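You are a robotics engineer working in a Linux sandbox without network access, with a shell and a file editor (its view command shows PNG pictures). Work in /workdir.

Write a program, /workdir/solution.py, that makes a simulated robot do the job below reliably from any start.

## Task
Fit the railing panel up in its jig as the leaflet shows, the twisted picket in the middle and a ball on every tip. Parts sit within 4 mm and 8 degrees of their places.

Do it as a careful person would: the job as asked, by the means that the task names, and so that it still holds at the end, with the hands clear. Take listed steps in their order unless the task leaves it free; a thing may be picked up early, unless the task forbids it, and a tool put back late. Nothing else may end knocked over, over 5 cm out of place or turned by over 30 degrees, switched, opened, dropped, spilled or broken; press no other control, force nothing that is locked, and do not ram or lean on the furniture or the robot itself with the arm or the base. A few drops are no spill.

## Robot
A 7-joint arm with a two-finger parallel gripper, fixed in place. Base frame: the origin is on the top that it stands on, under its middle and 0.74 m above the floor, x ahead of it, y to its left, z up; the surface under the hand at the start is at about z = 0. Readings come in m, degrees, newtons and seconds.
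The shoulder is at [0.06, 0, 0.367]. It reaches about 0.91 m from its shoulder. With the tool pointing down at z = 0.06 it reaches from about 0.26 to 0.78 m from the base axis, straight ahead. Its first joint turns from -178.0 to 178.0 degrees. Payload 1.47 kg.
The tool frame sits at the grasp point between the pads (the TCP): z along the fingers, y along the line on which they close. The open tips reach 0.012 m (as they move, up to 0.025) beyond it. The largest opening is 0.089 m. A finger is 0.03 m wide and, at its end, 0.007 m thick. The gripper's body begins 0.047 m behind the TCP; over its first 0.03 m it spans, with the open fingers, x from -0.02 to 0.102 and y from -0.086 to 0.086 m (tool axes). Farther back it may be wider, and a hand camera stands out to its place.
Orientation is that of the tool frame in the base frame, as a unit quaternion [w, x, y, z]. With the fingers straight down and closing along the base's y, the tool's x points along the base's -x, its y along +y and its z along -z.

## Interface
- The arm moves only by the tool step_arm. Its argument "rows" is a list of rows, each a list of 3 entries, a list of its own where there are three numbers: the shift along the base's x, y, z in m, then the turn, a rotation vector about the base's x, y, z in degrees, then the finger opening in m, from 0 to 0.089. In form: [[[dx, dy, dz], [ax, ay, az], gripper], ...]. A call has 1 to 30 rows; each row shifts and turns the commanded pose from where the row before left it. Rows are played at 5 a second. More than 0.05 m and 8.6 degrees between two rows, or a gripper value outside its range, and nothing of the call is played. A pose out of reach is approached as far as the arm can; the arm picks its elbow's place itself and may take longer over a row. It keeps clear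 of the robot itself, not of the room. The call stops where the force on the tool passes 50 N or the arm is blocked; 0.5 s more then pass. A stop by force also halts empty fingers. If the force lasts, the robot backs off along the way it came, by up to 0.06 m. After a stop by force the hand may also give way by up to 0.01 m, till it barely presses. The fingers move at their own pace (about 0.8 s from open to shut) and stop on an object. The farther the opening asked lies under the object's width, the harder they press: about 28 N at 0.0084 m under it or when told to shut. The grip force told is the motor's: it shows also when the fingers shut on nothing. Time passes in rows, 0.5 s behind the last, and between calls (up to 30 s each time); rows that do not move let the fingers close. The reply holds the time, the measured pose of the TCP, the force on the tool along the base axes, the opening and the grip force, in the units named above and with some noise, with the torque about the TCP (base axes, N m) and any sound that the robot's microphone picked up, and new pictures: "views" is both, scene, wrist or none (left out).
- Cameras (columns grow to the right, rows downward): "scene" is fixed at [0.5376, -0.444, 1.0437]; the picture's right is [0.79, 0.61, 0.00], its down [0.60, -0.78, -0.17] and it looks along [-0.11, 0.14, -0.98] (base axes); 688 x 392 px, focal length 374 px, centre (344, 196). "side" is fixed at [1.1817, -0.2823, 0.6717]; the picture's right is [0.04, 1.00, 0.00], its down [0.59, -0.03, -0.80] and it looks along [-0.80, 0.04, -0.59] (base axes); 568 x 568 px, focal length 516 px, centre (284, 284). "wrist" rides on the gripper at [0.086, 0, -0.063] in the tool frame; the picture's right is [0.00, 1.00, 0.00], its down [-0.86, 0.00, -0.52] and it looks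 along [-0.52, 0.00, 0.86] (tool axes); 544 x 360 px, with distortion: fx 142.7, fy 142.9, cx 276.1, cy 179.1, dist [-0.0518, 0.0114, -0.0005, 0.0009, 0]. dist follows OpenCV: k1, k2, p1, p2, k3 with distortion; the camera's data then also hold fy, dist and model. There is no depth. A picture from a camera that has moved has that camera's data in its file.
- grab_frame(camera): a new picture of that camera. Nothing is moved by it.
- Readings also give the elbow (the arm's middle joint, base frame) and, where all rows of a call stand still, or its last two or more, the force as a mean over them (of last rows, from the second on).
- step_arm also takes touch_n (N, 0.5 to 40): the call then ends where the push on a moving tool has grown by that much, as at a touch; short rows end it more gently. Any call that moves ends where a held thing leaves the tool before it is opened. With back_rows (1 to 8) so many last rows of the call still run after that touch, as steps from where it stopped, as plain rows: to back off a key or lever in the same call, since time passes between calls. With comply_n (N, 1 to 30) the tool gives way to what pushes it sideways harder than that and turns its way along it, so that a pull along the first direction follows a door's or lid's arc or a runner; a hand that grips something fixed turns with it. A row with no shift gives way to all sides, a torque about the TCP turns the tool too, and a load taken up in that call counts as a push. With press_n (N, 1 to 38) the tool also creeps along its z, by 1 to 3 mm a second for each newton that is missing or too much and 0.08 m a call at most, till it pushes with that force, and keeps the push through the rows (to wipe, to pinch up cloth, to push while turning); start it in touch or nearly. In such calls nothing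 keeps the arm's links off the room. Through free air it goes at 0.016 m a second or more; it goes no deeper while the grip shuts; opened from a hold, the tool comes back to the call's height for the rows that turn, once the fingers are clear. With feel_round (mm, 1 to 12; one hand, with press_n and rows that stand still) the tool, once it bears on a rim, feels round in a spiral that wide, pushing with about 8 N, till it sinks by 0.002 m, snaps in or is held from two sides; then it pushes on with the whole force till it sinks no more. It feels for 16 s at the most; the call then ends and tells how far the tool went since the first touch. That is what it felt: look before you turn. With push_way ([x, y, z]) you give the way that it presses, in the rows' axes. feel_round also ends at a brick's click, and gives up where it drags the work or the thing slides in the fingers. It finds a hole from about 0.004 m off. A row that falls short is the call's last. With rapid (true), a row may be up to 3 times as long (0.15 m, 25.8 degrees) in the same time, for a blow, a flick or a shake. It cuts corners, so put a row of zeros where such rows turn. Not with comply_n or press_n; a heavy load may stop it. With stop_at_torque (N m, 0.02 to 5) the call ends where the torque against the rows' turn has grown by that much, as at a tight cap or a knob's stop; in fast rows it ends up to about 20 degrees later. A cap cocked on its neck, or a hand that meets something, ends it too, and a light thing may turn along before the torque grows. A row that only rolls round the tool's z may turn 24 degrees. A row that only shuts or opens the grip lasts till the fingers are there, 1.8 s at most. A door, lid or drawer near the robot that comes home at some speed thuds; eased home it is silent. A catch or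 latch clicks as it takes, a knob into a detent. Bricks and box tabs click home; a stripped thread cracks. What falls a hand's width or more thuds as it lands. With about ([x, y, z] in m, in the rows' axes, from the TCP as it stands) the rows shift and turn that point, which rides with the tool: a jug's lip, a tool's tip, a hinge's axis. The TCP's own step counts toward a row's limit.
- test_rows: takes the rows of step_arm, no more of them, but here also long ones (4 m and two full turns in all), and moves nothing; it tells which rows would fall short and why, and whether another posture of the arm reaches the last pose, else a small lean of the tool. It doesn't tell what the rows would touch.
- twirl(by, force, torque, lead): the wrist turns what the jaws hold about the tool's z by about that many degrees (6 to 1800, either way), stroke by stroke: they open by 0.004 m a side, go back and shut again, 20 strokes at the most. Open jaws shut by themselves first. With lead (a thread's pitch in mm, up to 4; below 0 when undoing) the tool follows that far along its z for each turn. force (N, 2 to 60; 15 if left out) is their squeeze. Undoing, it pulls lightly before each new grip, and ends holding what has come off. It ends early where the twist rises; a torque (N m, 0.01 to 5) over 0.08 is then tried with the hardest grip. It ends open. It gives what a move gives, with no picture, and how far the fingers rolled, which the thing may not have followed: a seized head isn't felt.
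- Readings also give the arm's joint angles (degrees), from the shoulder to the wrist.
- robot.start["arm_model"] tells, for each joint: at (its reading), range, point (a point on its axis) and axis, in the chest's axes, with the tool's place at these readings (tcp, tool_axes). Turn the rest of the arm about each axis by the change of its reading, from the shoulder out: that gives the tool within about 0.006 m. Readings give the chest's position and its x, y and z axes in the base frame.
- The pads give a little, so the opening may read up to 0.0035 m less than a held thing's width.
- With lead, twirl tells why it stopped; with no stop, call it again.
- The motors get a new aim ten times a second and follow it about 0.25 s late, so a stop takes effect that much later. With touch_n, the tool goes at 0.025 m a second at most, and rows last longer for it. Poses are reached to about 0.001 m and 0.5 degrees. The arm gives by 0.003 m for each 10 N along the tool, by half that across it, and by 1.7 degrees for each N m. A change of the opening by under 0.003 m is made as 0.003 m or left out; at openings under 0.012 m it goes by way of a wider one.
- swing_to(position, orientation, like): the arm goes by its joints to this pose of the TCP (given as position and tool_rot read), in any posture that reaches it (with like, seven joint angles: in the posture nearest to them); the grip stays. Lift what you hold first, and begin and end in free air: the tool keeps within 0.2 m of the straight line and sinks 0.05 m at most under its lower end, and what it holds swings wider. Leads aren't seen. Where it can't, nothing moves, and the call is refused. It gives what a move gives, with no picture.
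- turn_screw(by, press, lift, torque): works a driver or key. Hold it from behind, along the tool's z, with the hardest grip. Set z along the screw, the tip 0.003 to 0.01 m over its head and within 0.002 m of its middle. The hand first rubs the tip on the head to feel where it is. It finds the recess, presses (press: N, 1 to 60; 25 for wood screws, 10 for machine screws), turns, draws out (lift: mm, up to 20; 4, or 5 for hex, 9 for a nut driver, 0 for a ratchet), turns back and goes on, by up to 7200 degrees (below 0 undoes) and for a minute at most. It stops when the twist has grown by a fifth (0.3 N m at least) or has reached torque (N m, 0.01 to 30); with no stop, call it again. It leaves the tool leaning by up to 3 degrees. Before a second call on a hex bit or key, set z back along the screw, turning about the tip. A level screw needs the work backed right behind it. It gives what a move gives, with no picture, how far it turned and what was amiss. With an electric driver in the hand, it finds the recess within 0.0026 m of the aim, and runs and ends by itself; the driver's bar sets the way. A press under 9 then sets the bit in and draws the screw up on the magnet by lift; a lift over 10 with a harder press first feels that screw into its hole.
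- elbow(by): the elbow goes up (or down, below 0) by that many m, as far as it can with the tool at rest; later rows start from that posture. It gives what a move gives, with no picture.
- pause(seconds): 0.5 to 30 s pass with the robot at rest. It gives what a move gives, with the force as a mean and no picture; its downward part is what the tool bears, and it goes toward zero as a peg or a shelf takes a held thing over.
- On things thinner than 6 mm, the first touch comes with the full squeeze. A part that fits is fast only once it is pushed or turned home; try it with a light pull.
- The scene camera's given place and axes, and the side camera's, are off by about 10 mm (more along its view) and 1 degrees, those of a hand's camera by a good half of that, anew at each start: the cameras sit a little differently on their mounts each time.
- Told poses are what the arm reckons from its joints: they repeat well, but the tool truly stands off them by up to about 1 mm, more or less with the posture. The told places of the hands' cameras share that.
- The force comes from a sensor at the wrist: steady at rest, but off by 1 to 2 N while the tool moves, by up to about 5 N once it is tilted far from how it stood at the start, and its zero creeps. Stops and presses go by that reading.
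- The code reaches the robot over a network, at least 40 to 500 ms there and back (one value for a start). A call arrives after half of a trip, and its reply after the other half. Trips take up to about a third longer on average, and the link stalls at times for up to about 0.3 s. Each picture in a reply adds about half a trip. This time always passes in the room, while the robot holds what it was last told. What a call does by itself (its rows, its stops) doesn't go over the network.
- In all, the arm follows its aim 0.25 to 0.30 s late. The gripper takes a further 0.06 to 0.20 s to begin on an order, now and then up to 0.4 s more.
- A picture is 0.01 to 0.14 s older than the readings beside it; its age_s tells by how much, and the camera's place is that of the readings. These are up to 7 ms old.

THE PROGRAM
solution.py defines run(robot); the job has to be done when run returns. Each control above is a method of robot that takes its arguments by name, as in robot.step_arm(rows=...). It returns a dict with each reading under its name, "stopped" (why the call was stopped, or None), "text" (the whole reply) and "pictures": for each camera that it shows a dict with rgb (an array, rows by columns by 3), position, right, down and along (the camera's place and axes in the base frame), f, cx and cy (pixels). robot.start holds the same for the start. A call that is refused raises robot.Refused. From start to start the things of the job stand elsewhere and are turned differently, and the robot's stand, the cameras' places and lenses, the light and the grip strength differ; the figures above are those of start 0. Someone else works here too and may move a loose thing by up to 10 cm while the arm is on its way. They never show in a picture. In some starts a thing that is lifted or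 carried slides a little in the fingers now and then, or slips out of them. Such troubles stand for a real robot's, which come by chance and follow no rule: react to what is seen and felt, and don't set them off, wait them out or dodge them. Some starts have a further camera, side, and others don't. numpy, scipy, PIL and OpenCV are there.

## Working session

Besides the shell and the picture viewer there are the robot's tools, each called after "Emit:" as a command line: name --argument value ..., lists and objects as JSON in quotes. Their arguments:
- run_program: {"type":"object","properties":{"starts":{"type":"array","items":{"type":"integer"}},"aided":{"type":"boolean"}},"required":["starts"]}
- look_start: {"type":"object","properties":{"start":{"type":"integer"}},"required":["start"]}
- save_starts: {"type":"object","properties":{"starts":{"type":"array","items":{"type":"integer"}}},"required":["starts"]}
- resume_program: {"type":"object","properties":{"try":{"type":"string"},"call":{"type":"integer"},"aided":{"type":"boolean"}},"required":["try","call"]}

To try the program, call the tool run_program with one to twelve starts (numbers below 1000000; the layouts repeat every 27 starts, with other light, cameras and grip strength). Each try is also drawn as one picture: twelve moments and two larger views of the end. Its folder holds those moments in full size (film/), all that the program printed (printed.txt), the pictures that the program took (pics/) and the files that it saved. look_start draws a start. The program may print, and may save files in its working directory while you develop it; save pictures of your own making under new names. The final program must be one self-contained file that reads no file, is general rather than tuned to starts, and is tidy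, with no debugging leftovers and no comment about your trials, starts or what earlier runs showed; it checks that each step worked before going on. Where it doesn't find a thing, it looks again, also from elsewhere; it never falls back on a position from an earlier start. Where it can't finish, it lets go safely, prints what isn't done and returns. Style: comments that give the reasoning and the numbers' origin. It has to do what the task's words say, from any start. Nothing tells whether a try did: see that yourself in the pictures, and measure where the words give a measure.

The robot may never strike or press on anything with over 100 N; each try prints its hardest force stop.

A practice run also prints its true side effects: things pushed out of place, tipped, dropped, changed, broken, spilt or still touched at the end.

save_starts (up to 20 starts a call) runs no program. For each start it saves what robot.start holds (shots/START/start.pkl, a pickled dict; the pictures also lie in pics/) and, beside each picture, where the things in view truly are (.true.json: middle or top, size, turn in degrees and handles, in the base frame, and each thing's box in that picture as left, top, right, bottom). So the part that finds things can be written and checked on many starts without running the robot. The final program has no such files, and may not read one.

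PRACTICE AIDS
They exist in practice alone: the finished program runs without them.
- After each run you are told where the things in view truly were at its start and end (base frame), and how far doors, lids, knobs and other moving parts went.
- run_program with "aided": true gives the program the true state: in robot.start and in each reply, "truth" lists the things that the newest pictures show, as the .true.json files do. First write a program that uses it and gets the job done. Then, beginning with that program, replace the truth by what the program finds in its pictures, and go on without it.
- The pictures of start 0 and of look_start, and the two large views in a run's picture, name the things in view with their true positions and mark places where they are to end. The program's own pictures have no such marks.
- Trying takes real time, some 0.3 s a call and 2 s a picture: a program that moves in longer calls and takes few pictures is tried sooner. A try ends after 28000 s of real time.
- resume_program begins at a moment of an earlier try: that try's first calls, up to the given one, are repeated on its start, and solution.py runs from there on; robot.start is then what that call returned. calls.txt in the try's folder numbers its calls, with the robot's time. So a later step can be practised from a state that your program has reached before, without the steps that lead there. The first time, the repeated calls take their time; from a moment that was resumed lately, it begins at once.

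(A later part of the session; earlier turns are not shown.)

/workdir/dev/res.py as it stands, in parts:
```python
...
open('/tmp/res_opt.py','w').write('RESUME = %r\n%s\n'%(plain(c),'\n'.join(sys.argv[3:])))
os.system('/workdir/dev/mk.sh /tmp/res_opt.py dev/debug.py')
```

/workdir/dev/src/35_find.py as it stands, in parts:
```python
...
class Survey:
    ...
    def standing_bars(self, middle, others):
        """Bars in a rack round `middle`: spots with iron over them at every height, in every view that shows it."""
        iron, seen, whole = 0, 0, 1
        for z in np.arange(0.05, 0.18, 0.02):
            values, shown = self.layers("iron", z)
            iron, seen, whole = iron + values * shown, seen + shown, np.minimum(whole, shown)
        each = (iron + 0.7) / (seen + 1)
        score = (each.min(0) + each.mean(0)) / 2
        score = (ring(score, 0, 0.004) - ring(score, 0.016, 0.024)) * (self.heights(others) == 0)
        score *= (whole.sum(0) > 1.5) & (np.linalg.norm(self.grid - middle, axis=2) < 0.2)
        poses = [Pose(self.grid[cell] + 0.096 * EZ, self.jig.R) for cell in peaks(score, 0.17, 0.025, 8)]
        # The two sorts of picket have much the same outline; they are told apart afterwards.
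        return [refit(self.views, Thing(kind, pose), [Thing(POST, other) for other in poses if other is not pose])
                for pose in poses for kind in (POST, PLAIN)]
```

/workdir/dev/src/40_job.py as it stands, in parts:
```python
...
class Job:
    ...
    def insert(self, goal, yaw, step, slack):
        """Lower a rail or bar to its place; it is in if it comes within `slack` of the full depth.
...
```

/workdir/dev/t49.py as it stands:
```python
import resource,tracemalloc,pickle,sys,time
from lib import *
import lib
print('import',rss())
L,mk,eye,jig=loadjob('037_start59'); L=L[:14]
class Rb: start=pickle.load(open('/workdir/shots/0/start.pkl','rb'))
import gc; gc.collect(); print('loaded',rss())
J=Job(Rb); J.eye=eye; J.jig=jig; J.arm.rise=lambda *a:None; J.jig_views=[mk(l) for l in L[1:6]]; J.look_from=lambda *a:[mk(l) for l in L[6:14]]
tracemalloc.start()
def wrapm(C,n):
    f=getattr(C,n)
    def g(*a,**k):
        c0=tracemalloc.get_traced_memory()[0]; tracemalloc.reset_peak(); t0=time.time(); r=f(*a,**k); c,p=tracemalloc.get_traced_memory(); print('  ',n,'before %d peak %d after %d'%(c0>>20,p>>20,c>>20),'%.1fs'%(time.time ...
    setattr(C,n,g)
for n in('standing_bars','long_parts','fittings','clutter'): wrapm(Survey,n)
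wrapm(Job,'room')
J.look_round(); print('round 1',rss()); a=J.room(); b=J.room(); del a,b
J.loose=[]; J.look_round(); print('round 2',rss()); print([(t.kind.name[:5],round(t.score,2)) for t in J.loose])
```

```bash
cd /workdir && export OMP_NUM_THREADS=1 && python3 - <<'E'
import sys; sys.path.insert(0,'/workdir/dev'); from ed import *
sub(F,"iron, seen, whole = 0, 0, 1","iron, seen, shared = 0, 0, 0")
sub(F,"iron, seen, whole = iron + values * shown, seen + shown, np.minimum(whole, shown)","iron, seen, shared = iron + values * shown, seen + shown, shared + shown.min(0)")
sub(F,"(whole.sum(0) > 1.5)","(shared > 1.5)")
E
dev/mk.sh dev/opt.py dev/debug.py; cd dev; python3 t49.py; cat debug.py opt.py res.py show.sh lib.py
```

```text
1952 solution.py
import 93 MB (now 94)
loaded 148 MB (now 106)
   standing_bars before 84 peak 125 after 88 3.8s
   long_parts before 83 peak 122 after 83 23.6s
   fittings before 83 peak 118 after 83 8.8s
   fittings before 83 peak 118 after 83 23.9s
   fittings before 83 peak 118 after 83 11.8s
   clutter before 83 peak 96 after 84 0.0s
round 1 260 MB (now 242)
   room before 84 peak 128 after 105 0.1s
   room before 105 peak 149 after 126 0.1s
   standing_bars before 78 peak 119 after 84 3.8s
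   long_parts before 78 peak 117 after 80 22.7s
   fittings before 80 peak 115 after 84 7.8s
   fittings before 84 peak 119 after 84 22.1s
   fittings before 84 peak 119 after 84 12.5s
   clutter before 84 peak 97 after 86 0.0s
round 2 321 MB (now 321)
[('end p', np.float64(0.91)), ('plain', np.float64(0.87)), ('end p', np.float64(0.87)), ('twist', np.float64(0.72)), ('plain', np.float64(0.7)), ('flat ', np.float64(0.87)), ('tube ', np.float64(0.8)), ('shoe', np.float64(1.0)), ('shoe', np.float64(1.0)), ('small', np.float64(1.0)), ('small', np.float64(1.0)), ('small', np.float64(1.0)), ('large', np.float64(0.98)), ('large', np.float64(0.98))]


# ---- development only ----
import pickle, sys, time
np.set_printoptions(suppress=True, linewidth=170, precision=1)
JOINTS = open('joints.txt', 'w'); LOG = []; CALLS = [0]; OUT = open('dbg.txt', 'w'); DROP = globals().get('DROP', 0); RESUME = globals().get('RESUME')
_KINDS = {'tube': TUBE, 'flat': FLAT, 'post': POST, 'plain': PLAIN, 'twisted': TWISTED, 'shoe': SHOE, 'large': LARGE, 'small': SMALL}
_print = print
def print(*a): _print(*a, file=OUT, flush=True); a[0].startswith('Trying') or _print(*a)
def _things(r):
    t = r.get('truth'); return (t['things'] if isinstance(t, dict) else t) or []
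def _true(r, kind, p):
    ts = [t for t in _things(r) if any(k in t['name'] and alike(K) is alike(kind) for k, K in _KINDS.items())]
    return min(ts, key=lambda t: np.linalg.norm(np.array(t['centre']) - p)) if ts else None
def _centre(t):
    return t.pose([0, 0, {SHOE: .0115, LARGE: .026, SMALL: .0205}.get(t.kind, 0)])
def _err(r, t):
    tr = _true(r, t.kind, _centre(t))
    return '' if not tr else 'err%s tilt %s' % ((_centre(t) - tr['centre']) * 1000, tr['tilt'])
def _p(*a): _print('[c%d v%d]' % (CALLS[0], len(LOG) - 1), *a, file=OUT, flush=True)
def _d(t): return '%s%s%s %.2f' % (t.kind.name[:5], str(np.round(t.middle * 1000).astype(int)).replace('  ', ' '), '' if t.upright else '(z%.2f h%.0f)' % (t.pose.R[2, 2], heading(t.axis)), t.score)
def _pose(p): return '%s y%.0f l%.0f' % (np.round(p.p * 1000).astype(int), (heading(p.R[:, 1]) - 90) % 360, np.degrees(np.arcsin(p.R[2, 0]))) if p else None
def _pack(t): return t and (t.kind.name, t.pose.p, t.pose.R)
class _Robot:
    def __init__(s, r): s.r = r; s.start = r.start; s.Refused = r.Refused
    def __getattr__(s, n):
        def f(**k):
            CALLS[0] += 1; r = getattr(s.r, n)(**k)
            if n == 'test_rows':
                return r
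            _print(CALLS[0], n, '%.1f' % r['time'], np.round(np.array(r['position']) * 1000).astype(int), np.round(r['joint angles']).astype(int), np.round(np.array(r['joint angles']) - k['like']).astype(int) if 'like' in k else '', 'g%.1f' % (r['grip_width'] * 1000), file=JOINTS, flush=True)
            for l in r['text'].split('\n'):
                if (':' not in l or 'heard' in l or 'sound' in l) and l.strip(): _p('TEXT', n, l[:200])
            if r['stopped'] and 'touch_n' not in k and 'stop_at_torque' not in k: _p('STOP', n, r['stopped'][:100])
            return r
        return f
_iip = is_in_place
def is_in_place(view, thing, others):
    lean = 0.7 * (thing.kind in BARS); seen = refine([view], thing, [1.5, 1.5, 1, lean, lean, 0], (3, 2, 1.5), others=others); ok = _iip(view, thing, others)
    _p('   inplace' if ok else '   NOT IN PLACE', '%.2f' % seen.score, thing.kind.name, (seen.middle - thing.middle) * 1000); return ok
_Job = Job
class Job(_Job):
    def __init__(s, robot):
        if RESUME:
            robot.start.update({k: v for k, v in RESUME['start'].items() if k not in robot.start})
            robot.start['pictures'] = robot.step_arm(rows=[[[0, 0, 0], [0, 0, 0], min(robot.start['grip_width'], .089)]], views='wrist')['pictures']
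        super().__init__(_Robot(robot)); global JOB; JOB = s
        s.rng = np.random.default_rng(int(robot.start['pictures']['wrist']['rgb'].sum()) + int(DROP * 1000)); s.dropped = set()
    def view(s):
        r = s.arm.reply; f = sys._getframe(1)
        while f.f_code.co_name in ('look', '<listcomp>', 'look_from'): f = f.f_back
        LOG.append(dict(tag=f.f_code.co_name, pic=r['pictures']['wrist'], p=s.arm.pose.p, R=s.arm.pose.R, g=s.arm.width, truth=_things(r), q=r['joint angles'], elbow=r['elbow'], call=CALLS[0],
                        held=_pack(s.held), fitted=[(k.name, h) for k, h in s.fitted], loose=[_pack(t) for t in s.loose]))
        s.last = r
        return super().view()
    def find_jig(s):
        if RESUME:
            R = RESUME; s.jig = Pose(*R['jig']); s.eye.mount = Pose(*R['mount']); s.eye.wood = np.array(R['wood'], np.float32); s.first_clutter = np.zeros((400, 510))
            s.fitted = {st for st in STEPS if [st[0].name, st[1]] in R['fitted']}; s.arm.first_pose = Pose(*R['first'])
            s.arm.go(s.arm.aim.moved(-0.05 * s.arm.aim.R[:, 2]), step=0.015); return
        super().find_jig(); _p('jig', s.jig.p * 1000, '%.2f' % heading(s.jig.R[:, 0]), 'mount', (s.eye.mount.p - s.eye.told.p) * 1000)
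    def look_round(s, *a):
        t0 = time.process_time(); old = list(s.loose); super().look_round(*a)
        _p('ROUND %.0fs' % (time.process_time() - t0), 'kept %d of %d;' % (sum(t in s.loose for t in old), len(old)), 'missing %d;' % (len(s.open_steps) - len(s.loose)), '; '.join(_d(t) for t in s.loose if t not in old))
        seen = {}
        for l in LOG[-8:]: seen.update({(t['name'], tuple(t['centre'])): t for t in l['truth']})
        for t in seen.values():
            if any(k in t['name'] for k in _KINDS) and min([np.linalg.norm(_centre(x) - t['centre']) for x in s.loose + s.panel(s.fitted)]) > .006: _p('   UNSEEN', t['name'], t['centre'], t['yaw'], t['tilt'])
    def choose_grip(s, t):
        c, p = super().choose_grip(t); _p('FETCH t=%.0f' % s.arm.reply['time'], _d(t), 'cost %.0f' % c, _pose(p)); return c, p
    def approach(s, t, p):
        if sys._getframe(1).f_code.co_name == 'rake': _p('RAKE', _pose(p))
        return super().approach(t, p)
    def track(s, view, thing, pose, whole=True):
        seen = fit_closely(view, thing, [other for other in s.loose if other.distance(thing.middle) < 0.1]); LOG[-1]['thing'] = _pack(thing)
        _p('   track %.2f' % seen.score, 'holes %.2f roll %.0f' % (holes_match([view], seen), np.degrees(np.arcsin(.9999 * seen.pose.R[2, 1]))) if thing.kind in RAILS else '', 'd', (seen.middle - thing.middle) * 1000, _err(s.last, seen))
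        return super().track(view, thing, pose, whole)
    def identify(s, t, k):
        _p('   width %.1f' % (s.arm.width * 1000)); return super().identify(t, k)
    def look(s, *g):
        s.lv = super().look(*g); return s.lv
    def measure(s):
        h0 = Thing(s.held.kind, s.held.pose); g0 = h0.pose; ok = super().measure(); view = s.lv; g = s.held.pose; sup = refine_held(view, h0, (1.5, 0.5, 0.5 if h0.kind in BARS else 3, 0.3, 3, 0.5)).score
        _p('   held %.2f' % sup, 'd', (g.p - g0.p) * 1000, rotvec(g.R @ g0.R.T), _err(s.last, Thing(s.held.kind, view.tool @ g))); return ok
    def cruise(s, goal):
        if s.held and sys._getframe(1).f_code.co_name.startswith('fit') and s.held.kind not in s.dropped and s.rng.random() < DROP:
            s.dropped.add(s.held.kind); a, b, q = s.room().route(goal, s.held); s.arm.travel(a); q = s.arm.angles + s.rng.random() * (q - s.arm.angles)
            s.arm.swing(Pose(*[x[0] for x in s.arm.chain(q[None])[2:]]), q); s.arm.jaws(s.arm.width + .012); _p('DROP', s.held.kind.name, _pose(s.arm.pose)); raise Mishap('test drop')
        super().cruise(goal)
    def set_down(s, avoid=None):
        t0 = time.process_time(); super().set_down(avoid); _p('LAID %.0fs' % (time.process_time() - t0), _d(s.laid))
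    def check_hold(s):
        who = sys._getframe(1)
        if who.f_code.co_name in ('insert', 'fit_round', 'set_down', 'fit_bar'):
            l = who.f_locals; ref = l.get('home') or l.get('on_tip') or l.get('on_tube') or l.get('pose')
            _p('   %s' % who.f_code.co_name, l.get('peck', ''), 'dz %.1f' % ((s.arm.pose.p[2] - ref.p[2]) * 1000), _pose(s.arm.pose))
        super().check_hold()
_run = run
def run(robot):
    try: _run(robot)
    finally:
        _p('END t=%.0f cpu=%.0f' % (JOB.arm.reply['time'], time.process_time()))
        pickle.dump(LOG, open('log.pkl', 'wb')); a = JOB.arm
        if JOB.jig: pickle.dump(dict(jig=(JOB.jig.p, JOB.jig.R), mount=(JOB.eye.mount.p, JOB.eye.mount.R), wood=JOB.eye.wood, first=(a.first_pose.p, a.first_pose.R),
                                     start={k: robot.start[k] for k in ('arm_model', 'chest position')}), open('cal.pkl', 'wb'))
DROP = 0.0
# res.py RUN CALL [extra python] : build solution.py to go on from that call
import sys,pickle,os,numpy as np
run,call=sys.argv[1],int(sys.argv[2]); L=pickle.load(open(f'/workdir/runs/{run}/log.pkl','rb')); c=pickle.load(open(f'/workdir/runs/{run}/cal.pkl','rb'))
l=[x for x in L if x['call']>=call and x['tag']!='inspect'][0]
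def plain(x):
    if isinstance(x,dict): return {k:plain(v) for k,v in x.items()}
    if isinstance(x,(list,tuple)): return [plain(v) for v in x]
    return x.tolist() if hasattr(x,'tolist') else x
c['fitted']=l['fitted']; print(c['fitted'])
open('/tmp/res_opt.py','w').write('RESUME = %r\n%s\n'%(plain(c),'\n'.join(sys.argv[3:])))
os.system('/workdir/dev/mk.sh /tmp/res_opt.py dev/debug.py')
#!/bin/bash
# show.sh run : the log without routine lines
f=/workdir/runs/$1/dbg.txt
grep -v "   track 0.[6-9]\|   track 1.0\|   width\|   inplace 0.[5-9]\|   inplace 1\|   held 0.[6-9]\|insert (0, 0) dz -\?[0-3]\.\|fit_bar  dz -\?[0-2]\.\|fit_round (0, 0) dz -[6-9]\.\|fit_round (0, 0) dz -1[0-9]\|set_down  dz -\?[0-2]\." $f | grep -v "FETCH.*cost [0-9] \|FETCH.*cost [1-7][0-9] .*l[0-4][0-9]\?$\|ROUND.*kept 0 of 0; missing 0\|^Trying again: stopped in row [0-9]*: the held"| sed 's/; the commanded pose is now the measured one//; s/  */ /g' | cut -c1-${2:-170}
import glob,pickle,sys,time
sys.path.insert(0,'/workdir/dev')
from mont import mont,save
for f in sorted(glob.glob('/workdir/dev/src/*.py')): exec(compile(open(f).read(),f,'exec'))
np.set_printoptions(suppress=True,linewidth=170,precision=1)
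KINDS={'tube':TUBE,'flat':FLAT,'post':POST,'plain':PLAIN,'twisted':TWISTED,'shoe':SHOE,'large':LARGE,'small':SMALL}
def truth(l):
    out=[]
    for t in l['truth']:
        for k,K in KINDS.items():
            if k in t['name']:
                c=np.array(t['centre'],float)
                if K in(SHOE,LARGE,SMALL) and t['tilt']<20: c[2]-=t['size'][2]/2
                th=Thing(K,Pose(c,turn(EZ,t['yaw']))); th.t=t; out.append(th)
    return out
def loadrun(run,cal=True):
    L=pickle.load(open(f'/workdir/runs/{run}/log.pkl','rb')); eye=Eye(Pose(L[0]['p'],L[0]['R']),L[0]['pic'])
    mk=lambda l: View(eye,l['pic'],l['p'],l['g'])
    v=mk(L[0]); jig=blue_plates(v)[0][1]; eye.wood=wood_colour(v,jig); j0=jig
    if cal: jig,s=calibrate([mk(l) for l in L if l['tag'] in('survey','cal')][:11],jig); print(run,'jig',j0.p*1000,jig.p*1000,'%.2f'%heading(jig.R[:,0]),'mount',(eye.mount.p-eye.told.p)*1000,rotvec(eye.mount.R@eye.told.R.T)*10,'sup %.2f'%s)
    return L,mk,eye,jig
def draw(v,things,sc=3,held=False,box=None,r=2):
    im=cv2.resize(np.clip(v.data['rgb']*(170/v.eye.wood.max())*(0.6+0.4*v.clear[...,None]),0,255).astype(np.uint8),None,fx=sc,fy=sc,interpolation=cv2.INTER_CUBIC); al=[]
    for t in things:
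        P,uv,n=silhouette(v,t.kind,(v.eye.mount if held else v.camera).inv()@t.pose); al.append(uv)
        for a in uv: cv2.circle(im,tuple(((a+.5)*sc-.5).round().astype(int)),1,(0,255,0),-1)
    if box=='auto':
        c=np.clip(v.pixels((v.eye.mount if held else v.camera).inv()(things[0].middle)),40,[500,320]).astype(int); box=(c[0]-40,c[1]-40,c[0]+40,c[1]+40)
    return im[box[1]*sc:box[3]*sc,box[0]*sc:box[2]*sc] if box else im
RUNS=['018_start1','018_start9','021_start20','021_start12','021_start5','021_start23']
def loadjob(run):
    L=pickle.load(open(f'/workdir/runs/{run}/log.pkl','rb')); c=pickle.load(open(f'/workdir/runs/{run}/cal.pkl','rb'))
    eye=Eye(Pose(L[0]['p'],L[0]['R']),L[0]['pic']); eye.mount=Pose(*c['mount']); eye.wood=c['wood']
    return L,(lambda l: View(eye,l['pic'],l['p'],l['g'])),eye,Pose(*c['jig'])
BYNAME={k.name:k for k in KINDS.values()}
def tracked(l): n,p,R=l['thing']; return Thing(BYNAME[n],Pose(p,R))
```

Emit:
run_program --starts '[83,97,95,101,102,103]' --aided true

```text
start 83: the program ran to its end; ended at 826 s after 447 calls; force stops 0; side effects: none; picture: runs/039_start83/film.png
truly, at the start (base frame, m): punched tube rail middle [0.435, -0.349, 0.01], turned 4.0 degrees; punched flat rail middle [0.465, -0.486, 0.004], turned -2.0 degrees; end post middle [0.17, -0.374, 0.098], turned 0.0 degrees; end post middle [0.17, -0.324, 0.098], turned 0.0 degrees; plain picket middle [0.17, -0.274, 0.094], turned 0.0 degrees; twisted picket middle [0.17, -0.224, 0.094], turned 0.0 degrees; plain picket middle [0.17, -0.174, 0.094], turned 0.0 degrees; cast picket shoe middle [0.636, -0.373, 0.012], turned 22.0 degrees; cast picket shoe middle [0.724, -0.399, 0.012], turned -6.0 degrees; large ball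 finial middle [0.587, -0.172, 0.026], turned -11.0 degrees; small ball finial middle [0.652, -0.165, 0.02], turned 7.0 degrees; small ball finial middle [0.769, -0.282, 0.02], turned 24.0 degrees; small ball finial middle [0.704, -0.251, 0.02], turned -1.0 degrees; large ball finial middle [0.698, -0.315, 0.026], turned -15.0 degrees; leaflet middle [0.509, -0.005, 0.133], turned 0.0 degrees
truly, at the end (base frame, m): punched tube rail middle [0.43, -0.264, 0.018], turned 0.0 degrees; punched flat rail middle [0.43, -0.264, 0.172], turned 0.0 degrees; end post middle [0.3, -0.264, 0.098], turned 3.0 degrees; end post middle [0.56, -0.264, 0.098], turned 3.0 degrees; plain picket middle [0.495, -0.264, 0.098], turned 2.0 degrees; twisted picket middle [0.43, -0.264, 0.098], turned 3.0 degrees; plain picket middle [0.365, -0.264, 0.098], turned 2.0 degrees; cast picket shoe middle [0.365, -0.264, 0.04], turned -89.0 degrees; cast picket shoe middle [0.495, -0.264, 0.04], turned -88.0 degrees; large ball finial middle [0.3, -0.264, 0.202], turned -89.0 degrees; small ball finial middle [0.43, -0.264, 0.196], turned -88.0 degrees; small ball finial middle [0.365, -0.265, 0.196], turned -88.0 degrees; small ball finial middle [0.495, -0.264, 0.196], turned -88.0 degrees; large ball finial middle [0.56, -0.264, 0.202], turned -87.0 degrees; leaflet middle [0.509, -0.005, 0.133], turned 0.0 degrees
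The panel is fitted up.

start 97: the program ran to its end; ended at 1108 s after 539 calls; force stops 0; side effects: none; picture: runs/039_start97/film.png
truly, at the start (base frame, m): punched tube rail middle [0.437, -0.366, 0.01], turned 5.0 degrees; punched flat rail middle [0.51, -0.473, 0.011], turned 8.0 degrees; end post middle [0.17, -0.374, 0.098], turned 0.0 degrees; end post middle [0.17, -0.324, 0.098], turned 0.0 degrees; plain picket middle [0.17, -0.274, 0.094], turned 0.0 degrees; twisted picket middle [0.17, -0.224, 0.094], turned 0.0 degrees; plain picket middle [0.17, -0.174, 0.094], turned 0.0 degrees; cast picket shoe middle [0.657, -0.263, 0.012], turned 28.0 degrees; cast picket shoe middle [0.729, -0.462, 0.012], turned 22.0 degrees; large ball finial middle [0.666, -0.326, 0.026], turned 2.0 degrees; small ball finial middle [0.586, -0.126, 0.02], turned 30.0 degrees; small ball finial middle [0.753, -0.129, 0.02], turned 19.0 degrees; small ball finial middle [0.634, -0.128, 0.02], turned -32.0 degrees; large ball finial middle [0.725, -0.318, 0.026], turned 32.0 degrees
truly, at the end (base frame, m): punched tube rail middle [0.43, -0.264, 0.018], turned 0.0 degrees; punched flat rail middle [0.43, -0.264, 0.172], turned 0.0 degrees; end post middle [0.3, -0.265, 0.098], turned 3.0 degrees; end post middle [0.56, -0.264, 0.098], turned 3.0 degrees; plain picket middle [0.495, -0.264, 0.098], turned 3.0 degrees; twisted picket middle [0.43, -0.264, 0.098], turned 2.0 degrees; plain picket middle [0.365, -0.264, 0.098], turned 2.0 degrees; cast picket shoe middle [0.495, -0.264, 0.04], turned 2.0 degrees; cast picket shoe middle [0.365, -0.264, 0.04], turned -89.0 degrees; large ball finial middle [0.3, -0.265, 0.202], turned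 -88.0 degrees; small ball finial middle [0.365, -0.265, 0.196], turned -89.0 degrees; small ball finial middle [0.496, -0.264, 0.196], turned -87.0 degrees; small ball finial middle [0.43, -0.264, 0.196], turned -88.0 degrees; large ball finial middle [0.56, -0.264, 0.202], turned -89.0 degrees
The panel is fitted up.

start 95: the program ran to its end; ended at 1170 s after 598 calls; force stops 0; side effects: none; picture: runs/039_start95/film.png
truly, at the start (base frame, m): punched tube rail middle [0.466, -0.395, 0.01], turned -6.0 degrees; punched flat rail middle [0.342, -0.471, 0.011], turned -4.0 degrees; end post middle [0.17, -0.374, 0.098], turned 0.0 degrees; end post middle [0.17, -0.324, 0.098], turned 0.0 degrees; plain picket middle [0.17, -0.274, 0.094], turned 0.0 degrees; twisted picket middle [0.17, -0.224, 0.094], turned 0.0 degrees; plain picket middle [0.17, -0.174, 0.094], turned 0.0 degrees; cast picket shoe middle [0.667, -0.395, 0.012], turned -30.0 degrees; cast picket shoe middle [0.799, -0.272, 0.012], turned 5.0 degrees; large ball finial middle [0.651, -0.302, 0.026], turned 6.0 degrees; small ball finial middle [0.561, -0.114, 0.02], turned 13.0 degrees; small ball finial middle [0.63, -0.128, 0.02], turned 7.0 degrees; small ball finial middle [0.726, -0.206, 0.02], turned -31.0 degrees; large ball finial middle [0.735, -0.294, 0.026], turned -25.0 degrees
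truly, at the end (base frame, m): punched tube rail middle [0.429, -0.264, 0.018], turned 0.0 degrees; punched flat rail middle [0.43, -0.264, 0.172], turned -180.0 degrees; end post middle [0.3, -0.264, 0.098], turned 3.0 degrees; end post middle [0.56, -0.264, 0.098], turned 3.0 degrees; plain picket middle [0.495, -0.264, 0.098], turned 2.0 degrees; twisted picket middle [0.43, -0.264, 0.098], turned 2.0 degrees; plain picket middle [0.364, -0.264, 0.098], turned 3.0 degrees; cast picket shoe middle [0.364, -0.264, 0.04], turned -89.0 degrees; cast picket shoe middle [0.494, -0.265, 0.04], turned -90.0 degrees; large ball finial middle [0.3, -0.265, 0.202], turned -89.0 degrees; small ball finial middle [0.365, -0.265, 0.196], turned -88.0 degrees; small ball finial middle [0.43, -0.265, 0.196], turned -88.0 degrees; small ball finial middle [0.495, -0.264, 0.196], turned -88.0 degrees; large ball finial middle [0.56, -0.265, 0.202], turned -88.0 degrees
The panel is fitted up.

start 101: the program ran to its end; ended at 866 s after 443 calls; force stops 0; side effects: none; picture: runs/039_start101/film.png
truly, at the start (base frame, m): punched tube rail middle [0.456, -0.366, 0.01], turned 0.0 degrees; punched flat rail middle [0.432, -0.404, 0.004], turned 0.0 degrees; end post middle [0.17, -0.374, 0.098], turned 0.0 degrees; end post middle [0.17, -0.324, 0.098], turned 0.0 degrees; plain picket middle [0.17, -0.274, 0.094], turned 0.0 degrees; twisted picket middle [0.17, -0.224, 0.094], turned 0.0 degrees; plain picket middle [0.17, -0.174, 0.094], turned 0.0 degrees; cast picket shoe middle [0.646, -0.406, 0.012], turned -1.0 degrees; cast picket shoe middle [0.773, -0.354, 0.012], turned 7.0 degrees; large ball finial middle [0.665, -0.311,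 0.026], turned 6.0 degrees; small ball finial middle [0.612, -0.157, 0.02], turned -11.0 degrees; small ball finial middle [0.685, -0.23, 0.02], turned -23.0 degrees; small ball finial middle [0.718, -0.182, 0.02], turned 26.0 degrees; large ball finial middle [0.736, -0.288, 0.026], turned -38.0 degrees; leaflet middle [0.492, 0.038, 0.133], turned 1.0 degrees
truly, at the end (base frame, m): punched tube rail middle [0.43, -0.264, 0.018], turned 0.0 degrees; punched flat rail middle [0.43, -0.264, 0.172], turned 0.0 degrees; end post middle [0.3, -0.264, 0.098], turned 3.0 degrees; end post middle [0.56, -0.264, 0.098], turned 3.0 degrees; plain picket middle [0.495, -0.264, 0.098], turned 2.0 degrees; twisted picket middle [0.43, -0.264, 0.098], turned 3.0 degrees; plain picket middle [0.365, -0.264, 0.098], turned 3.0 degrees; cast picket shoe middle [0.365, -0.264, 0.04], turned -87.0 degrees; cast picket shoe middle [0.495, -0.264, 0.04], turned -90.0 degrees; large ball finial middle [0.3, -0.265, 0.202], turned -88.0 degrees; small ball finial middle [0.365, -0.264, 0.196], turned -87.0 degrees; small ball finial middle [0.43, -0.264, 0.196], turned -88.0 degrees; small ball finial middle [0.495, -0.264, 0.196], turned -89.0 degrees; large ball finial middle [0.56, -0.264, 0.202], turned -88.0 degrees; leaflet middle [0.492, 0.038, 0.133], turned 1.0 degrees
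The panel is fitted up.

start 102: the program ran to its end; ended at 2794 s after 1321 calls; force stops 0; side effects: none; picture: runs/039_start102/film.png
truly, at the start (base frame, m): punched tube rail middle [0.423, -0.348, 0.01], turned -1.0 degrees; punched flat rail middle [0.429, -0.418, 0.016], turned -2.0 degrees; end post middle [0.17, -0.374, 0.098], turned 0.0 degrees; end post middle [0.17, -0.324, 0.098], turned 0.0 degrees; plain picket middle [0.17, -0.274, 0.094], turned 0.0 degrees; twisted picket middle [0.17, -0.224, 0.094], turned 0.0 degrees; plain picket middle [0.17, -0.174, 0.094], turned 0.0 degrees; cast picket shoe middle [0.659, -0.357, 0.012], turned -10.0 degrees; cast picket shoe middle [0.72, -0.484, 0.012], turned 5.0 degrees; large ball finial middle [0.665, -0.302, 0.026], turned 17.0 degrees; small ball finial middle [0.558, -0.151, 0.02], turned -18.0 degrees; small ball finial middle [0.776, -0.234, 0.02], turned 13.0 degrees; small ball finial middle [0.72, -0.206, 0.02], turned 38.0 degrees; large ball finial middle [0.759, -0.307, 0.026], turned -17.0 degrees; leaflet middle [0.383, 0.141, 0.133], turned -1.0 degrees
truly, at the end (base frame, m): punched tube rail middle [0.43, -0.264, 0.018], turned 0.0 degrees; punched flat rail middle [0.43, -0.264, 0.172], turned 0.0 degrees; end post middle [0.3, -0.264, 0.098], turned 3.0 degrees; end post middle [0.56, -0.264, 0.098], turned 3.0 degrees; plain picket middle [0.494, -0.264, 0.098], turned 2.0 degrees; twisted picket middle [0.43, -0.264, 0.098], turned 3.0 degrees; plain picket middle [0.365, -0.264, 0.098], turned 2.0 degrees; cast picket shoe middle [0.365, -0.264, 0.04], turned -90.0 degrees; cast picket shoe middle [0.495, -0.264, 0.04], turned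 95.0 degrees; large ball finial middle [0.56, -0.264, 0.202], turned -89.0 degrees; small ball finial middle [0.365, -0.264, 0.196], turned -178.0 degrees; small ball finial middle [0.606, -0.119, 0.012], turned -61.0 degrees; small ball finial middle [0.43, -0.264, 0.196], turned -88.0 degrees; large ball finial middle [0.3, -0.264, 0.202], turned -87.0 degrees; leaflet middle [0.383, 0.141, 0.133], turned -1.0 degrees
Not fitted: small ball

start 103: the program ran to its end; ended at 2162 s after 1094 calls; force stops 0; side effects: none; picture: runs/039_start103/film.png
truly, at the start (base frame, m): punched tube rail middle [0.419, -0.347, 0.01], turned -5.0 degrees; punched flat rail middle [0.51, -0.445, 0.015], turned 1.0 degrees; end post middle [0.17, -0.374, 0.098], turned 0.0 degrees; end post middle [0.17, -0.324, 0.098], turned 0.0 degrees; plain picket middle [0.17, -0.274, 0.094], turned 0.0 degrees; twisted picket middle [0.17, -0.224, 0.094], turned 0.0 degrees; plain picket middle [0.17, -0.174, 0.094], turned 0.0 degrees; cast picket shoe middle [0.638, -0.386, 0.012], turned 38.0 degrees; cast picket shoe middle [0.759, -0.359, 0.012], turned 2.0 degrees; large ball finial middle [0.651, -0.308, 0.026], turned -26.0 degrees; small ball finial middle [0.562, -0.165, 0.02], turned -20.0 degrees; small ball finial middle [0.695, -0.224, 0.02], turned 4.0 degrees; small ball finial middle [0.606, -0.156, 0.02], turned 1.0 degrees; large ball finial middle [0.782, -0.269, 0.026], turned -17.0 degrees; leaflet middle [0.482, 0.003, 0.133], turned 3.0 degrees
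truly, at the end (base frame, m): punched tube rail middle [0.43, -0.264, 0.018], turned 0.0 degrees; punched flat rail middle [0.51, -0.445, 0.015], turned 1.0 degrees; end post middle [0.3, -0.264, 0.098], turned 0.0 degrees; end post middle [0.559, -0.264, 0.098], turned 0.0 degrees; plain picket middle [0.495, -0.264, 0.098], turned 2.0 degrees; twisted picket middle [0.43, -0.264, 0.098], turned 0.0 degrees; plain picket middle [0.364, -0.264, 0.098], turned 0.0 degrees; cast picket shoe middle [0.684, -0.428, 0.014], turned 32.0 degrees; cast picket shoe middle [0.495, -0.264, 0.04], turned -87.0 degrees; large ball finial middle [0.554, -0.366, 0.026], turned -30.0 degrees; small ball finial middle [0.562, -0.165, 0.02], turned -20.0 degrees; small ball finial middle [0.695, -0.224, 0.02], turned 4.0 degrees; small ball finial middle [0.606, -0.156, 0.02], turned 1.0 degrees; large ball finial middle [0.671, -0.164, 0.026], turned -28.0 degrees
Not fitted: shoe, flat rail, large ball, large ball, small ball, small ball, small ball
```

```bash
cd /workdir; dev/show.sh 039_start102 200 | grep -v "fit_round (0, 0) dz -[4-6][0-9]\|track 0.[45]\|NOT IN PLACE" | uniq | head -90
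```

```text
[c14 v5] jig [ 429.8 -263.3 -0.3] 0.52 mount [ 5.3 -1.4 -8.3]
Trying again: the fingers met something beside the tube rail
[c59 v23] ROUND 9s kept 13 of 13; missing 0; tube [ 371 -355 10] 0.83
[c91 v31] STOP step_arm stopped in row 1: the held thing left the tool
[c112 v39] ROUND 9s kept 12 of 12; missing 0; large[ 754 -299 34] 0.88
[c129 v42] LAID 0s large[ 629 -163 34] 1.00
[c137 v45] STOP step_arm stopped in row 4: the held thing left the tool
[c158 v53] ROUND 3s kept 12 of 12; missing 0; shoe[ 703 -472 11] 1.00
[c169 v56] STOP step_arm stopped in row 1: the held thing left the tool
[c170 v56] STOP step_arm stopped in row 1: the held thing left the tool
[c189 v64] ROUND 3s kept 12 of 12; missing 0; shoe[ 668 -476 15](z0.08 h48) 0.96
[c205 v67] LAID 2s shoe[ 610 -383 14](z-0.10 h-153) 1.00
[c219 v70] set_down dz 5.6 [ 520 -358 29] y210 l-15
[c221 v70] LAID 0s shoe[ 514 -361 12] 1.00
[c355 v99] held 1.00 d [-0.2 0. -0.5] [-0. -1.1 0. ] err[ 0.4 0.4 -0. ] tilt 0
[c361 v99] TEXT step_arm heard: thud
[c419 v113] track 0.35 d [-0.5 -0.2 0.1] err[-1.1 0.5 0.2] tilt 0
[c472 v123] STOP step_arm stopped in row 4: the held thing left the tool
[c492 v131] ROUND 3s kept 2 of 2; missing 0; small[ 558 -111 13](z0.00 h90) 0.95
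[c508 v134] LAID 7s small[ 469 -103 12](z0.00 h30) 1.00
[c519 v137] STOP step_arm stopped in row 1: the held thing left the tool
[c540 v145] ROUND 4s kept 2 of 2; missing 0; small[502 -83 13](z0.00 h30) 0.98
[c557 v148] LAID 1s small[469 -83 12](z-0.00 h30) 1.00
[c576 v151] LAID 0s small[489 -63 29] 1.00
[c649 v164] TEXT swing_to heard: thud
[c649 v164] STOP swing_to the held thing left the tool
Trying again: the held thing left the tool
[c695 v178] LAID 3s small[ 589 -143 12](z0.00 h60) 1.00
[c695 v178] FETCH t=1533 small[ 589 -143 12](z0.00 h60) 1.00 cost 15 [ 594 -135 27] y60 l55
[c712 v181] set_down dz 3.4 [ 596 -130 42] y30 l-35
[c714 v181] LAID 0s small[ 609 -123 29] 1.00
Trying again: the small ball rests otherwise than it seemed
[c733 v185] LAID 4s small[ 669 -143 12](z0.00 h150) 1.00
[c733 v185] FETCH t=1611 small[ 669 -143 12](z0.00 h150) 1.00 cost 10 [ 662 -138 27] y150 l55
[c751 v188] set_down dz -5.2 [ 623 -115 33] y210 l-35
[c753 v188] LAID 0s small[ 609 -123 29] 1.00
Trying again: the fingers met something beside the small ball
[c803 v204] STOP step_arm stopped in row 4: the held thing left the tool
[c849 v218] LAID 1s small[ 589 -143 12](z0.00 h60) 1.00
[c849 v218] FETCH t=1842 small[ 589 -143 12](z0.00 h60) 1.00 cost 15 [ 594 -135 27] y60 l55
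[c867 v221] set_down dz 3.1 [ 597 -131 42] y30 l-34
[c869 v221] LAID 0s small[ 609 -123 29] 1.00
[c873 v222] track 0.37 d [ 3.1 -3.6 -0. ] err[-4.5 -4.4 8.6] tilt 90
Trying again: the small ball rests otherwise than it seemed
[c891 v225] LAID 4s small[ 669 -143 12](z0.00 h150) 1.00
[c891 v225] FETCH t=1925 small[ 669 -143 12](z0.00 h150) 1.00 cost 10 [ 662 -138 27] y150 l55
[c909 v228] set_down dz -5.7 [ 623 -115 33] y210 l-35
[c911 v228] LAID 0s small[ 609 -123 29] 1.00
Trying again: the fingers met something beside the small ball
[c963 v244] LAID 1s small[ 589 -143 12](z0.00 h60) 1.00
[c963 v244] FETCH t=2068 small[ 589 -143 12](z0.00 h60) 1.00 cost 15 [ 594 -135 27] y60 l55
[c981 v247] LAID 0s small[ 609 -123 29] 1.00
Trying again: the fingers met something beside the small ball
[c1035 v263] LAID 1s small[ 589 -143 12](z-0.00 h60) 1.00
[c1035 v263] FETCH t=2217 small[ 589 -143 12](z-0.00 h60) 1.00 cost 15 [ 594 -135 27] y60 l55
[c1050 v266] set_down dz 3.4 [ 596 -130 42] y30 l-35
[c1052 v266] LAID 0s small[ 609 -123 29] 1.00
Trying again: the small ball rests otherwise than it seemed
[c1071 v270] LAID 4s small[ 669 -143 12](z-0.00 h150) 1.00
[c1071 v270] FETCH t=2295 small[ 669 -143 12](z-0.00 h150) 1.00 cost 10 [ 662 -138 27] y150 l55
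[c1089 v273] set_down dz -4.8 [ 623 -115 33] y210 l-35
[c1091 v273] LAID 0s small[ 609 -123 29] 1.00
Trying again: the small ball rests otherwise than it seemed
[c1104 v277] STOP step_arm stopped in row 4: the held thing left the tool
[c1105 v277] STOP step_arm stopped in row 1: the held thing left the tool
[c1152 v291] LAID 0s small[ 589 -143 12](z0.00 h60) 1.00
[c1152 v291] FETCH t=2456 small[ 589 -143 12](z0.00 h60) 1.00 cost 15 [ 594 -135 27] y60 l55
[c1167 v294] set_down dz 3.1 [ 596 -130 42] y30 l-35
[c1169 v294] LAID 0s small[ 609 -123 29] 1.00
[c1173 v295] track 0.31 d [ 3.2 -2.6 -0. ] err[-3.5 -5.5 8.6] tilt 90
[c1174 v296] track 0.39 d [ 3.8 -2.5 -0. ] err[ 0.3 -8.1 8.6] tilt 90
Trying again: the fingers met something beside the small ball
[c1224 v310] LAID 2s small[ 589 -143 12](z-0.00 h60) 1.00
[c1224 v310] FETCH t=2600 small[ 589 -143 12](z-0.00 h60) 1.00 cost 15 [ 594 -135 27] y60 l55
[c1239 v313] set_down dz 3.4 [ 597 -130 42] y30 l-35
[c1241 v313] LAID 0s small[ 609 -123 29] 1.00
[c1245 v314] track 0.37 d [ 1.2 -0.8 -0. ] err[-5.4 -3.6 8.6] tilt 90
Trying again: the small ball rests otherwise than it seemed
[c1260 v317] LAID 4s small[ 669 -143 12](z-0.00 h150) 1.00
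[c1260 v317] FETCH t=2674 small[ 669 -143 12](z-0.00 h150) 1.00 cost 10 [ 662 -138 27] y150 l55
[c1278 v320] set_down dz -5.2 [ 624 -115 32] y210 l-35
[c1280 v320] LAID 0s small[ 609 -123 29] 1.00
Trying again: the small ball rests otherwise than it seemed
[c1299 v324] LAID 5s small[ 669 -143 12](z-0.00 h150) 1.00
[c1299 v324] FETCH t=2752 small[ 669 -143 12](z-0.00 h150) 1.00 cost 10 [ 662 -138 27] y150 l55
[c1317 v327] set_down dz -5.4 [ 623 -115 32] y210 l-35
[c1319 v327] LAID 0s small[ 609 -123 29] 1.00
Not fitted: small ball
[c1321 v327] END t=2794 cpu=176
```

```bash
cd /workdir && dev/show.sh 039_start103 200 | grep -v "fit_round (0, 0) dz -[4-6][0-9]\|track 0.[45]\|NOT IN PLACE" | uniq | head -90
```

```text
[c14 v5] jig [ 430.6 -264.7 -0.2] 0.13 mount [2.5 1.9 1.1]
[c41 v16] STOP step_arm stopped in row 4: the held thing left the tool
[c60 v24] ROUND 7s kept 13 of 13; missing 0; tube [ 419 -345 10] 0.90
[c96 v32] LAID 0s large[ 551 -365 34] 1.00
[c111 v35] LAID 0s large[ 670 -164 34] 1.00
[c125 v38] set_down dz 12.3 [ 508 -165 42] y180 l22
Trying again: something is in the way of the shoe
[c153 v46] ROUND 10s kept 11 of 12; missing 0; shoe[ 760 -359 11] 1.00; large[ 555 -367 34] 0.94
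[c171 v49] LAID 1s shoe[ 510 -165 12] 1.00
[c281 v73] fit_bar dz 39.8 [ 482 -265 225] y360 l10
[c309 v79] held 1.00 d [-0.5 0. -0.2] [-0. -2.2 0. ] err[0.8 0.1 0.8] tilt 0
[c318 v79] TEXT step_arm heard: thud
[c333 v83] TEXT step_arm heard: thud
[c333 v83] STOP step_arm stopped in row 7: the held thing left the tool
[c365 v94] ROUND 2s kept 6 of 6; missing 0; shoe[ 686 -428 14](z-0.24 h-50) 0.99
[c365 v94] FETCH t=757 shoe[ 686 -428 14](z-0.24 h-50) 0.99 cost inf None
Trying again: the shoe is out of reach
[c395 v105] ROUND 2s kept 6 of 6; missing 0; shoe[ 686 -428 14](z-0.25 h-51) 0.97
[c395 v105] FETCH t=810 shoe[ 686 -428 14](z-0.25 h-51) 0.97 cost inf None
Trying again: the shoe is out of reach
[c426 v116] ROUND 2s kept 6 of 6; missing 0; shoe[ 686 -428 14](z-0.20 h-50) 0.92
[c426 v116] FETCH t=866 shoe[ 686 -428 14](z-0.20 h-50) 0.92 cost inf None
Trying again: the shoe is out of reach
[c457 v127] ROUND 2s kept 6 of 6; missing 0; shoe[ 686 -428 14](z-0.22 h-50) 0.91
[c457 v127] FETCH t=921 shoe[ 686 -428 14](z-0.22 h-50) 0.91 cost inf None
Trying again: the shoe is out of reach
[c487 v138] ROUND 2s kept 6 of 6; missing 0; shoe[ 686 -428 14](z-0.25 h-51) 0.88
[c487 v138] FETCH t=974 shoe[ 686 -428 14](z-0.25 h-51) 0.88 cost inf None
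Trying again: the shoe is out of reach
[c518 v149] ROUND 2s kept 6 of 6; missing 0; shoe[ 686 -428 14](z-0.19 h-50) 0.83
[c518 v149] FETCH t=1029 shoe[ 686 -428 14](z-0.19 h-50) 0.83 cost inf None
Trying again: the shoe is out of reach
[c549 v160] ROUND 2s kept 6 of 6; missing 0; shoe[ 686 -428 14](z-0.22 h-51) 0.82
[c549 v160] FETCH t=1086 shoe[ 686 -428 14](z-0.22 h-51) 0.82 cost inf None
Trying again: the shoe is out of reach
[c579 v171] ROUND 2s kept 6 of 6; missing 0; shoe[ 686 -428 14](z-0.24 h-51) 0.79
[c579 v171] FETCH t=1141 shoe[ 686 -428 14](z-0.24 h-51) 0.79 cost inf None
Trying again: the shoe is out of reach
[c610 v182] ROUND 2s kept 6 of 6; missing 0; shoe[ 686 -428 14](z-0.21 h-51) 0.75
[c610 v182] FETCH t=1198 shoe[ 686 -428 14](z-0.21 h-51) 0.75 cost inf None
Trying again: the shoe is out of reach
[c641 v193] ROUND 2s kept 6 of 6; missing 1; 
[c641 v193] UNSEEN cast picket shoe [0.684, -0.428, 0.014] 32.0 102
[c659 v201] ROUND 2s kept 6 of 6; missing 1; 
[c659 v201] UNSEEN cast picket shoe [0.684, -0.428, 0.014] 32.0 102
[c678 v209] ROUND 2s kept 6 of 6; missing 0; shoe[ 686 -428 14](z-0.20 h-50) 0.79
[c678 v209] FETCH t=1334 shoe[ 686 -428 14](z-0.20 h-50) 0.79 cost inf None
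Trying again: the shoe is out of reach
[c709 v220] ROUND 3s kept 6 of 6; missing 1; 
[c709 v220] UNSEEN cast picket shoe [0.684, -0.428, 0.014] 32.0 102
[c727 v228] ROUND 2s kept 6 of 6; missing 1; 
[c727 v228] UNSEEN cast picket shoe [0.684, -0.428, 0.014] 32.0 102
[c746 v236] ROUND 2s kept 6 of 6; missing 0; shoe[ 686 -428 14](z-0.20 h-49) 0.77
[c746 v236] FETCH t=1467 shoe[ 686 -428 14](z-0.20 h-49) 0.77 cost inf None
Trying again: the shoe is out of reach
[c777 v247] ROUND 2s kept 6 of 6; missing 1; 
[c777 v247] UNSEEN cast picket shoe [0.684, -0.428, 0.014] 32.0 102
[c795 v255] ROUND 2s kept 6 of 6; missing 1; 
[c795 v255] UNSEEN cast picket shoe [0.684, -0.428, 0.014] 32.0 102
[c814 v263] ROUND 2s kept 6 of 6; missing 1; 
[c814 v263] UNSEEN cast picket shoe [0.684, -0.428, 0.014] 32.0 102
[c833 v271] ROUND 2s kept 6 of 6; missing 0; shoe[ 686 -428 14](z-0.23 h-51) 0.81
[c833 v271] FETCH t=1643 shoe[ 686 -428 14](z-0.23 h-51) 0.81 cost inf None
Trying again: the shoe is out of reach
[c863 v282] ROUND 2s kept 6 of 6; missing 1; 
[c863 v282] UNSEEN cast picket shoe [0.684, -0.428, 0.014] 32.0 102
[c882 v290] ROUND 2s kept 6 of 6; missing 1; 
[c882 v290] UNSEEN cast picket shoe [0.684, -0.428, 0.014] 32.0 102
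[c900 v298] ROUND 2s kept 6 of 6; missing 1; 
[c900 v298] UNSEEN cast picket shoe [0.684, -0.428, 0.014] 32.0 102
[c918 v306] ROUND 2s kept 6 of 6; missing 0; shoe[ 686 -428 14](z-0.25 h-49) 0.80
[c918 v306] FETCH t=1814 shoe[ 686 -428 14](z-0.25 h-49) 0.80 cost inf None
Trying again: the shoe is out of reach
[c949 v317] ROUND 2s kept 6 of 6; missing 1; 
[c949 v317] UNSEEN cast picket shoe [0.684, -0.428, 0.014] 32.0 102
[c968 v325] ROUND 2s kept 6 of 6; missing 1; 
[c968 v325] UNSEEN cast picket shoe [0.684, -0.428, 0.014] 32.0 102
[c986 v333] ROUND 2s kept 6 of 6; missing 1; 
[c986 v333] UNSEEN cast picket shoe [0.684, -0.428, 0.014] 32.0 102
[c1005 v341] ROUND 2s kept 6 of 6; missing 0; shoe[ 686 -428 14](z-0.19 h-50) 0.76
[c1005 v341] FETCH t=1988 shoe[ 686 -428 14](z-0.19 h-50) 0.76 cost inf None
Trying again: the shoe is out of reach
[c1036 v352] ROUND 2s kept 6 of 6; missing 1; 
[c1036 v352] UNSEEN cast picket shoe [0.684, -0.428, 0.014] 32.0 102
[c1054 v360] ROUND 2s kept 6 of 6; missing 1; 
[c1054 v360] UNSEEN cast picket shoe [0.684, -0.428, 0.014] 32.0 102
[c1073 v368] ROUND 2s kept 6 of 6; missing 1; 
[c1073 v368] UNSEEN cast picket shoe [0.684, -0.428, 0.014] 32.0 102
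[c1092 v376] ROUND 2s kept 6 of 6; missing 1; 
[c1092 v376] UNSEEN cast picket shoe [0.684, -0.428, 0.014] 32.0 102
```

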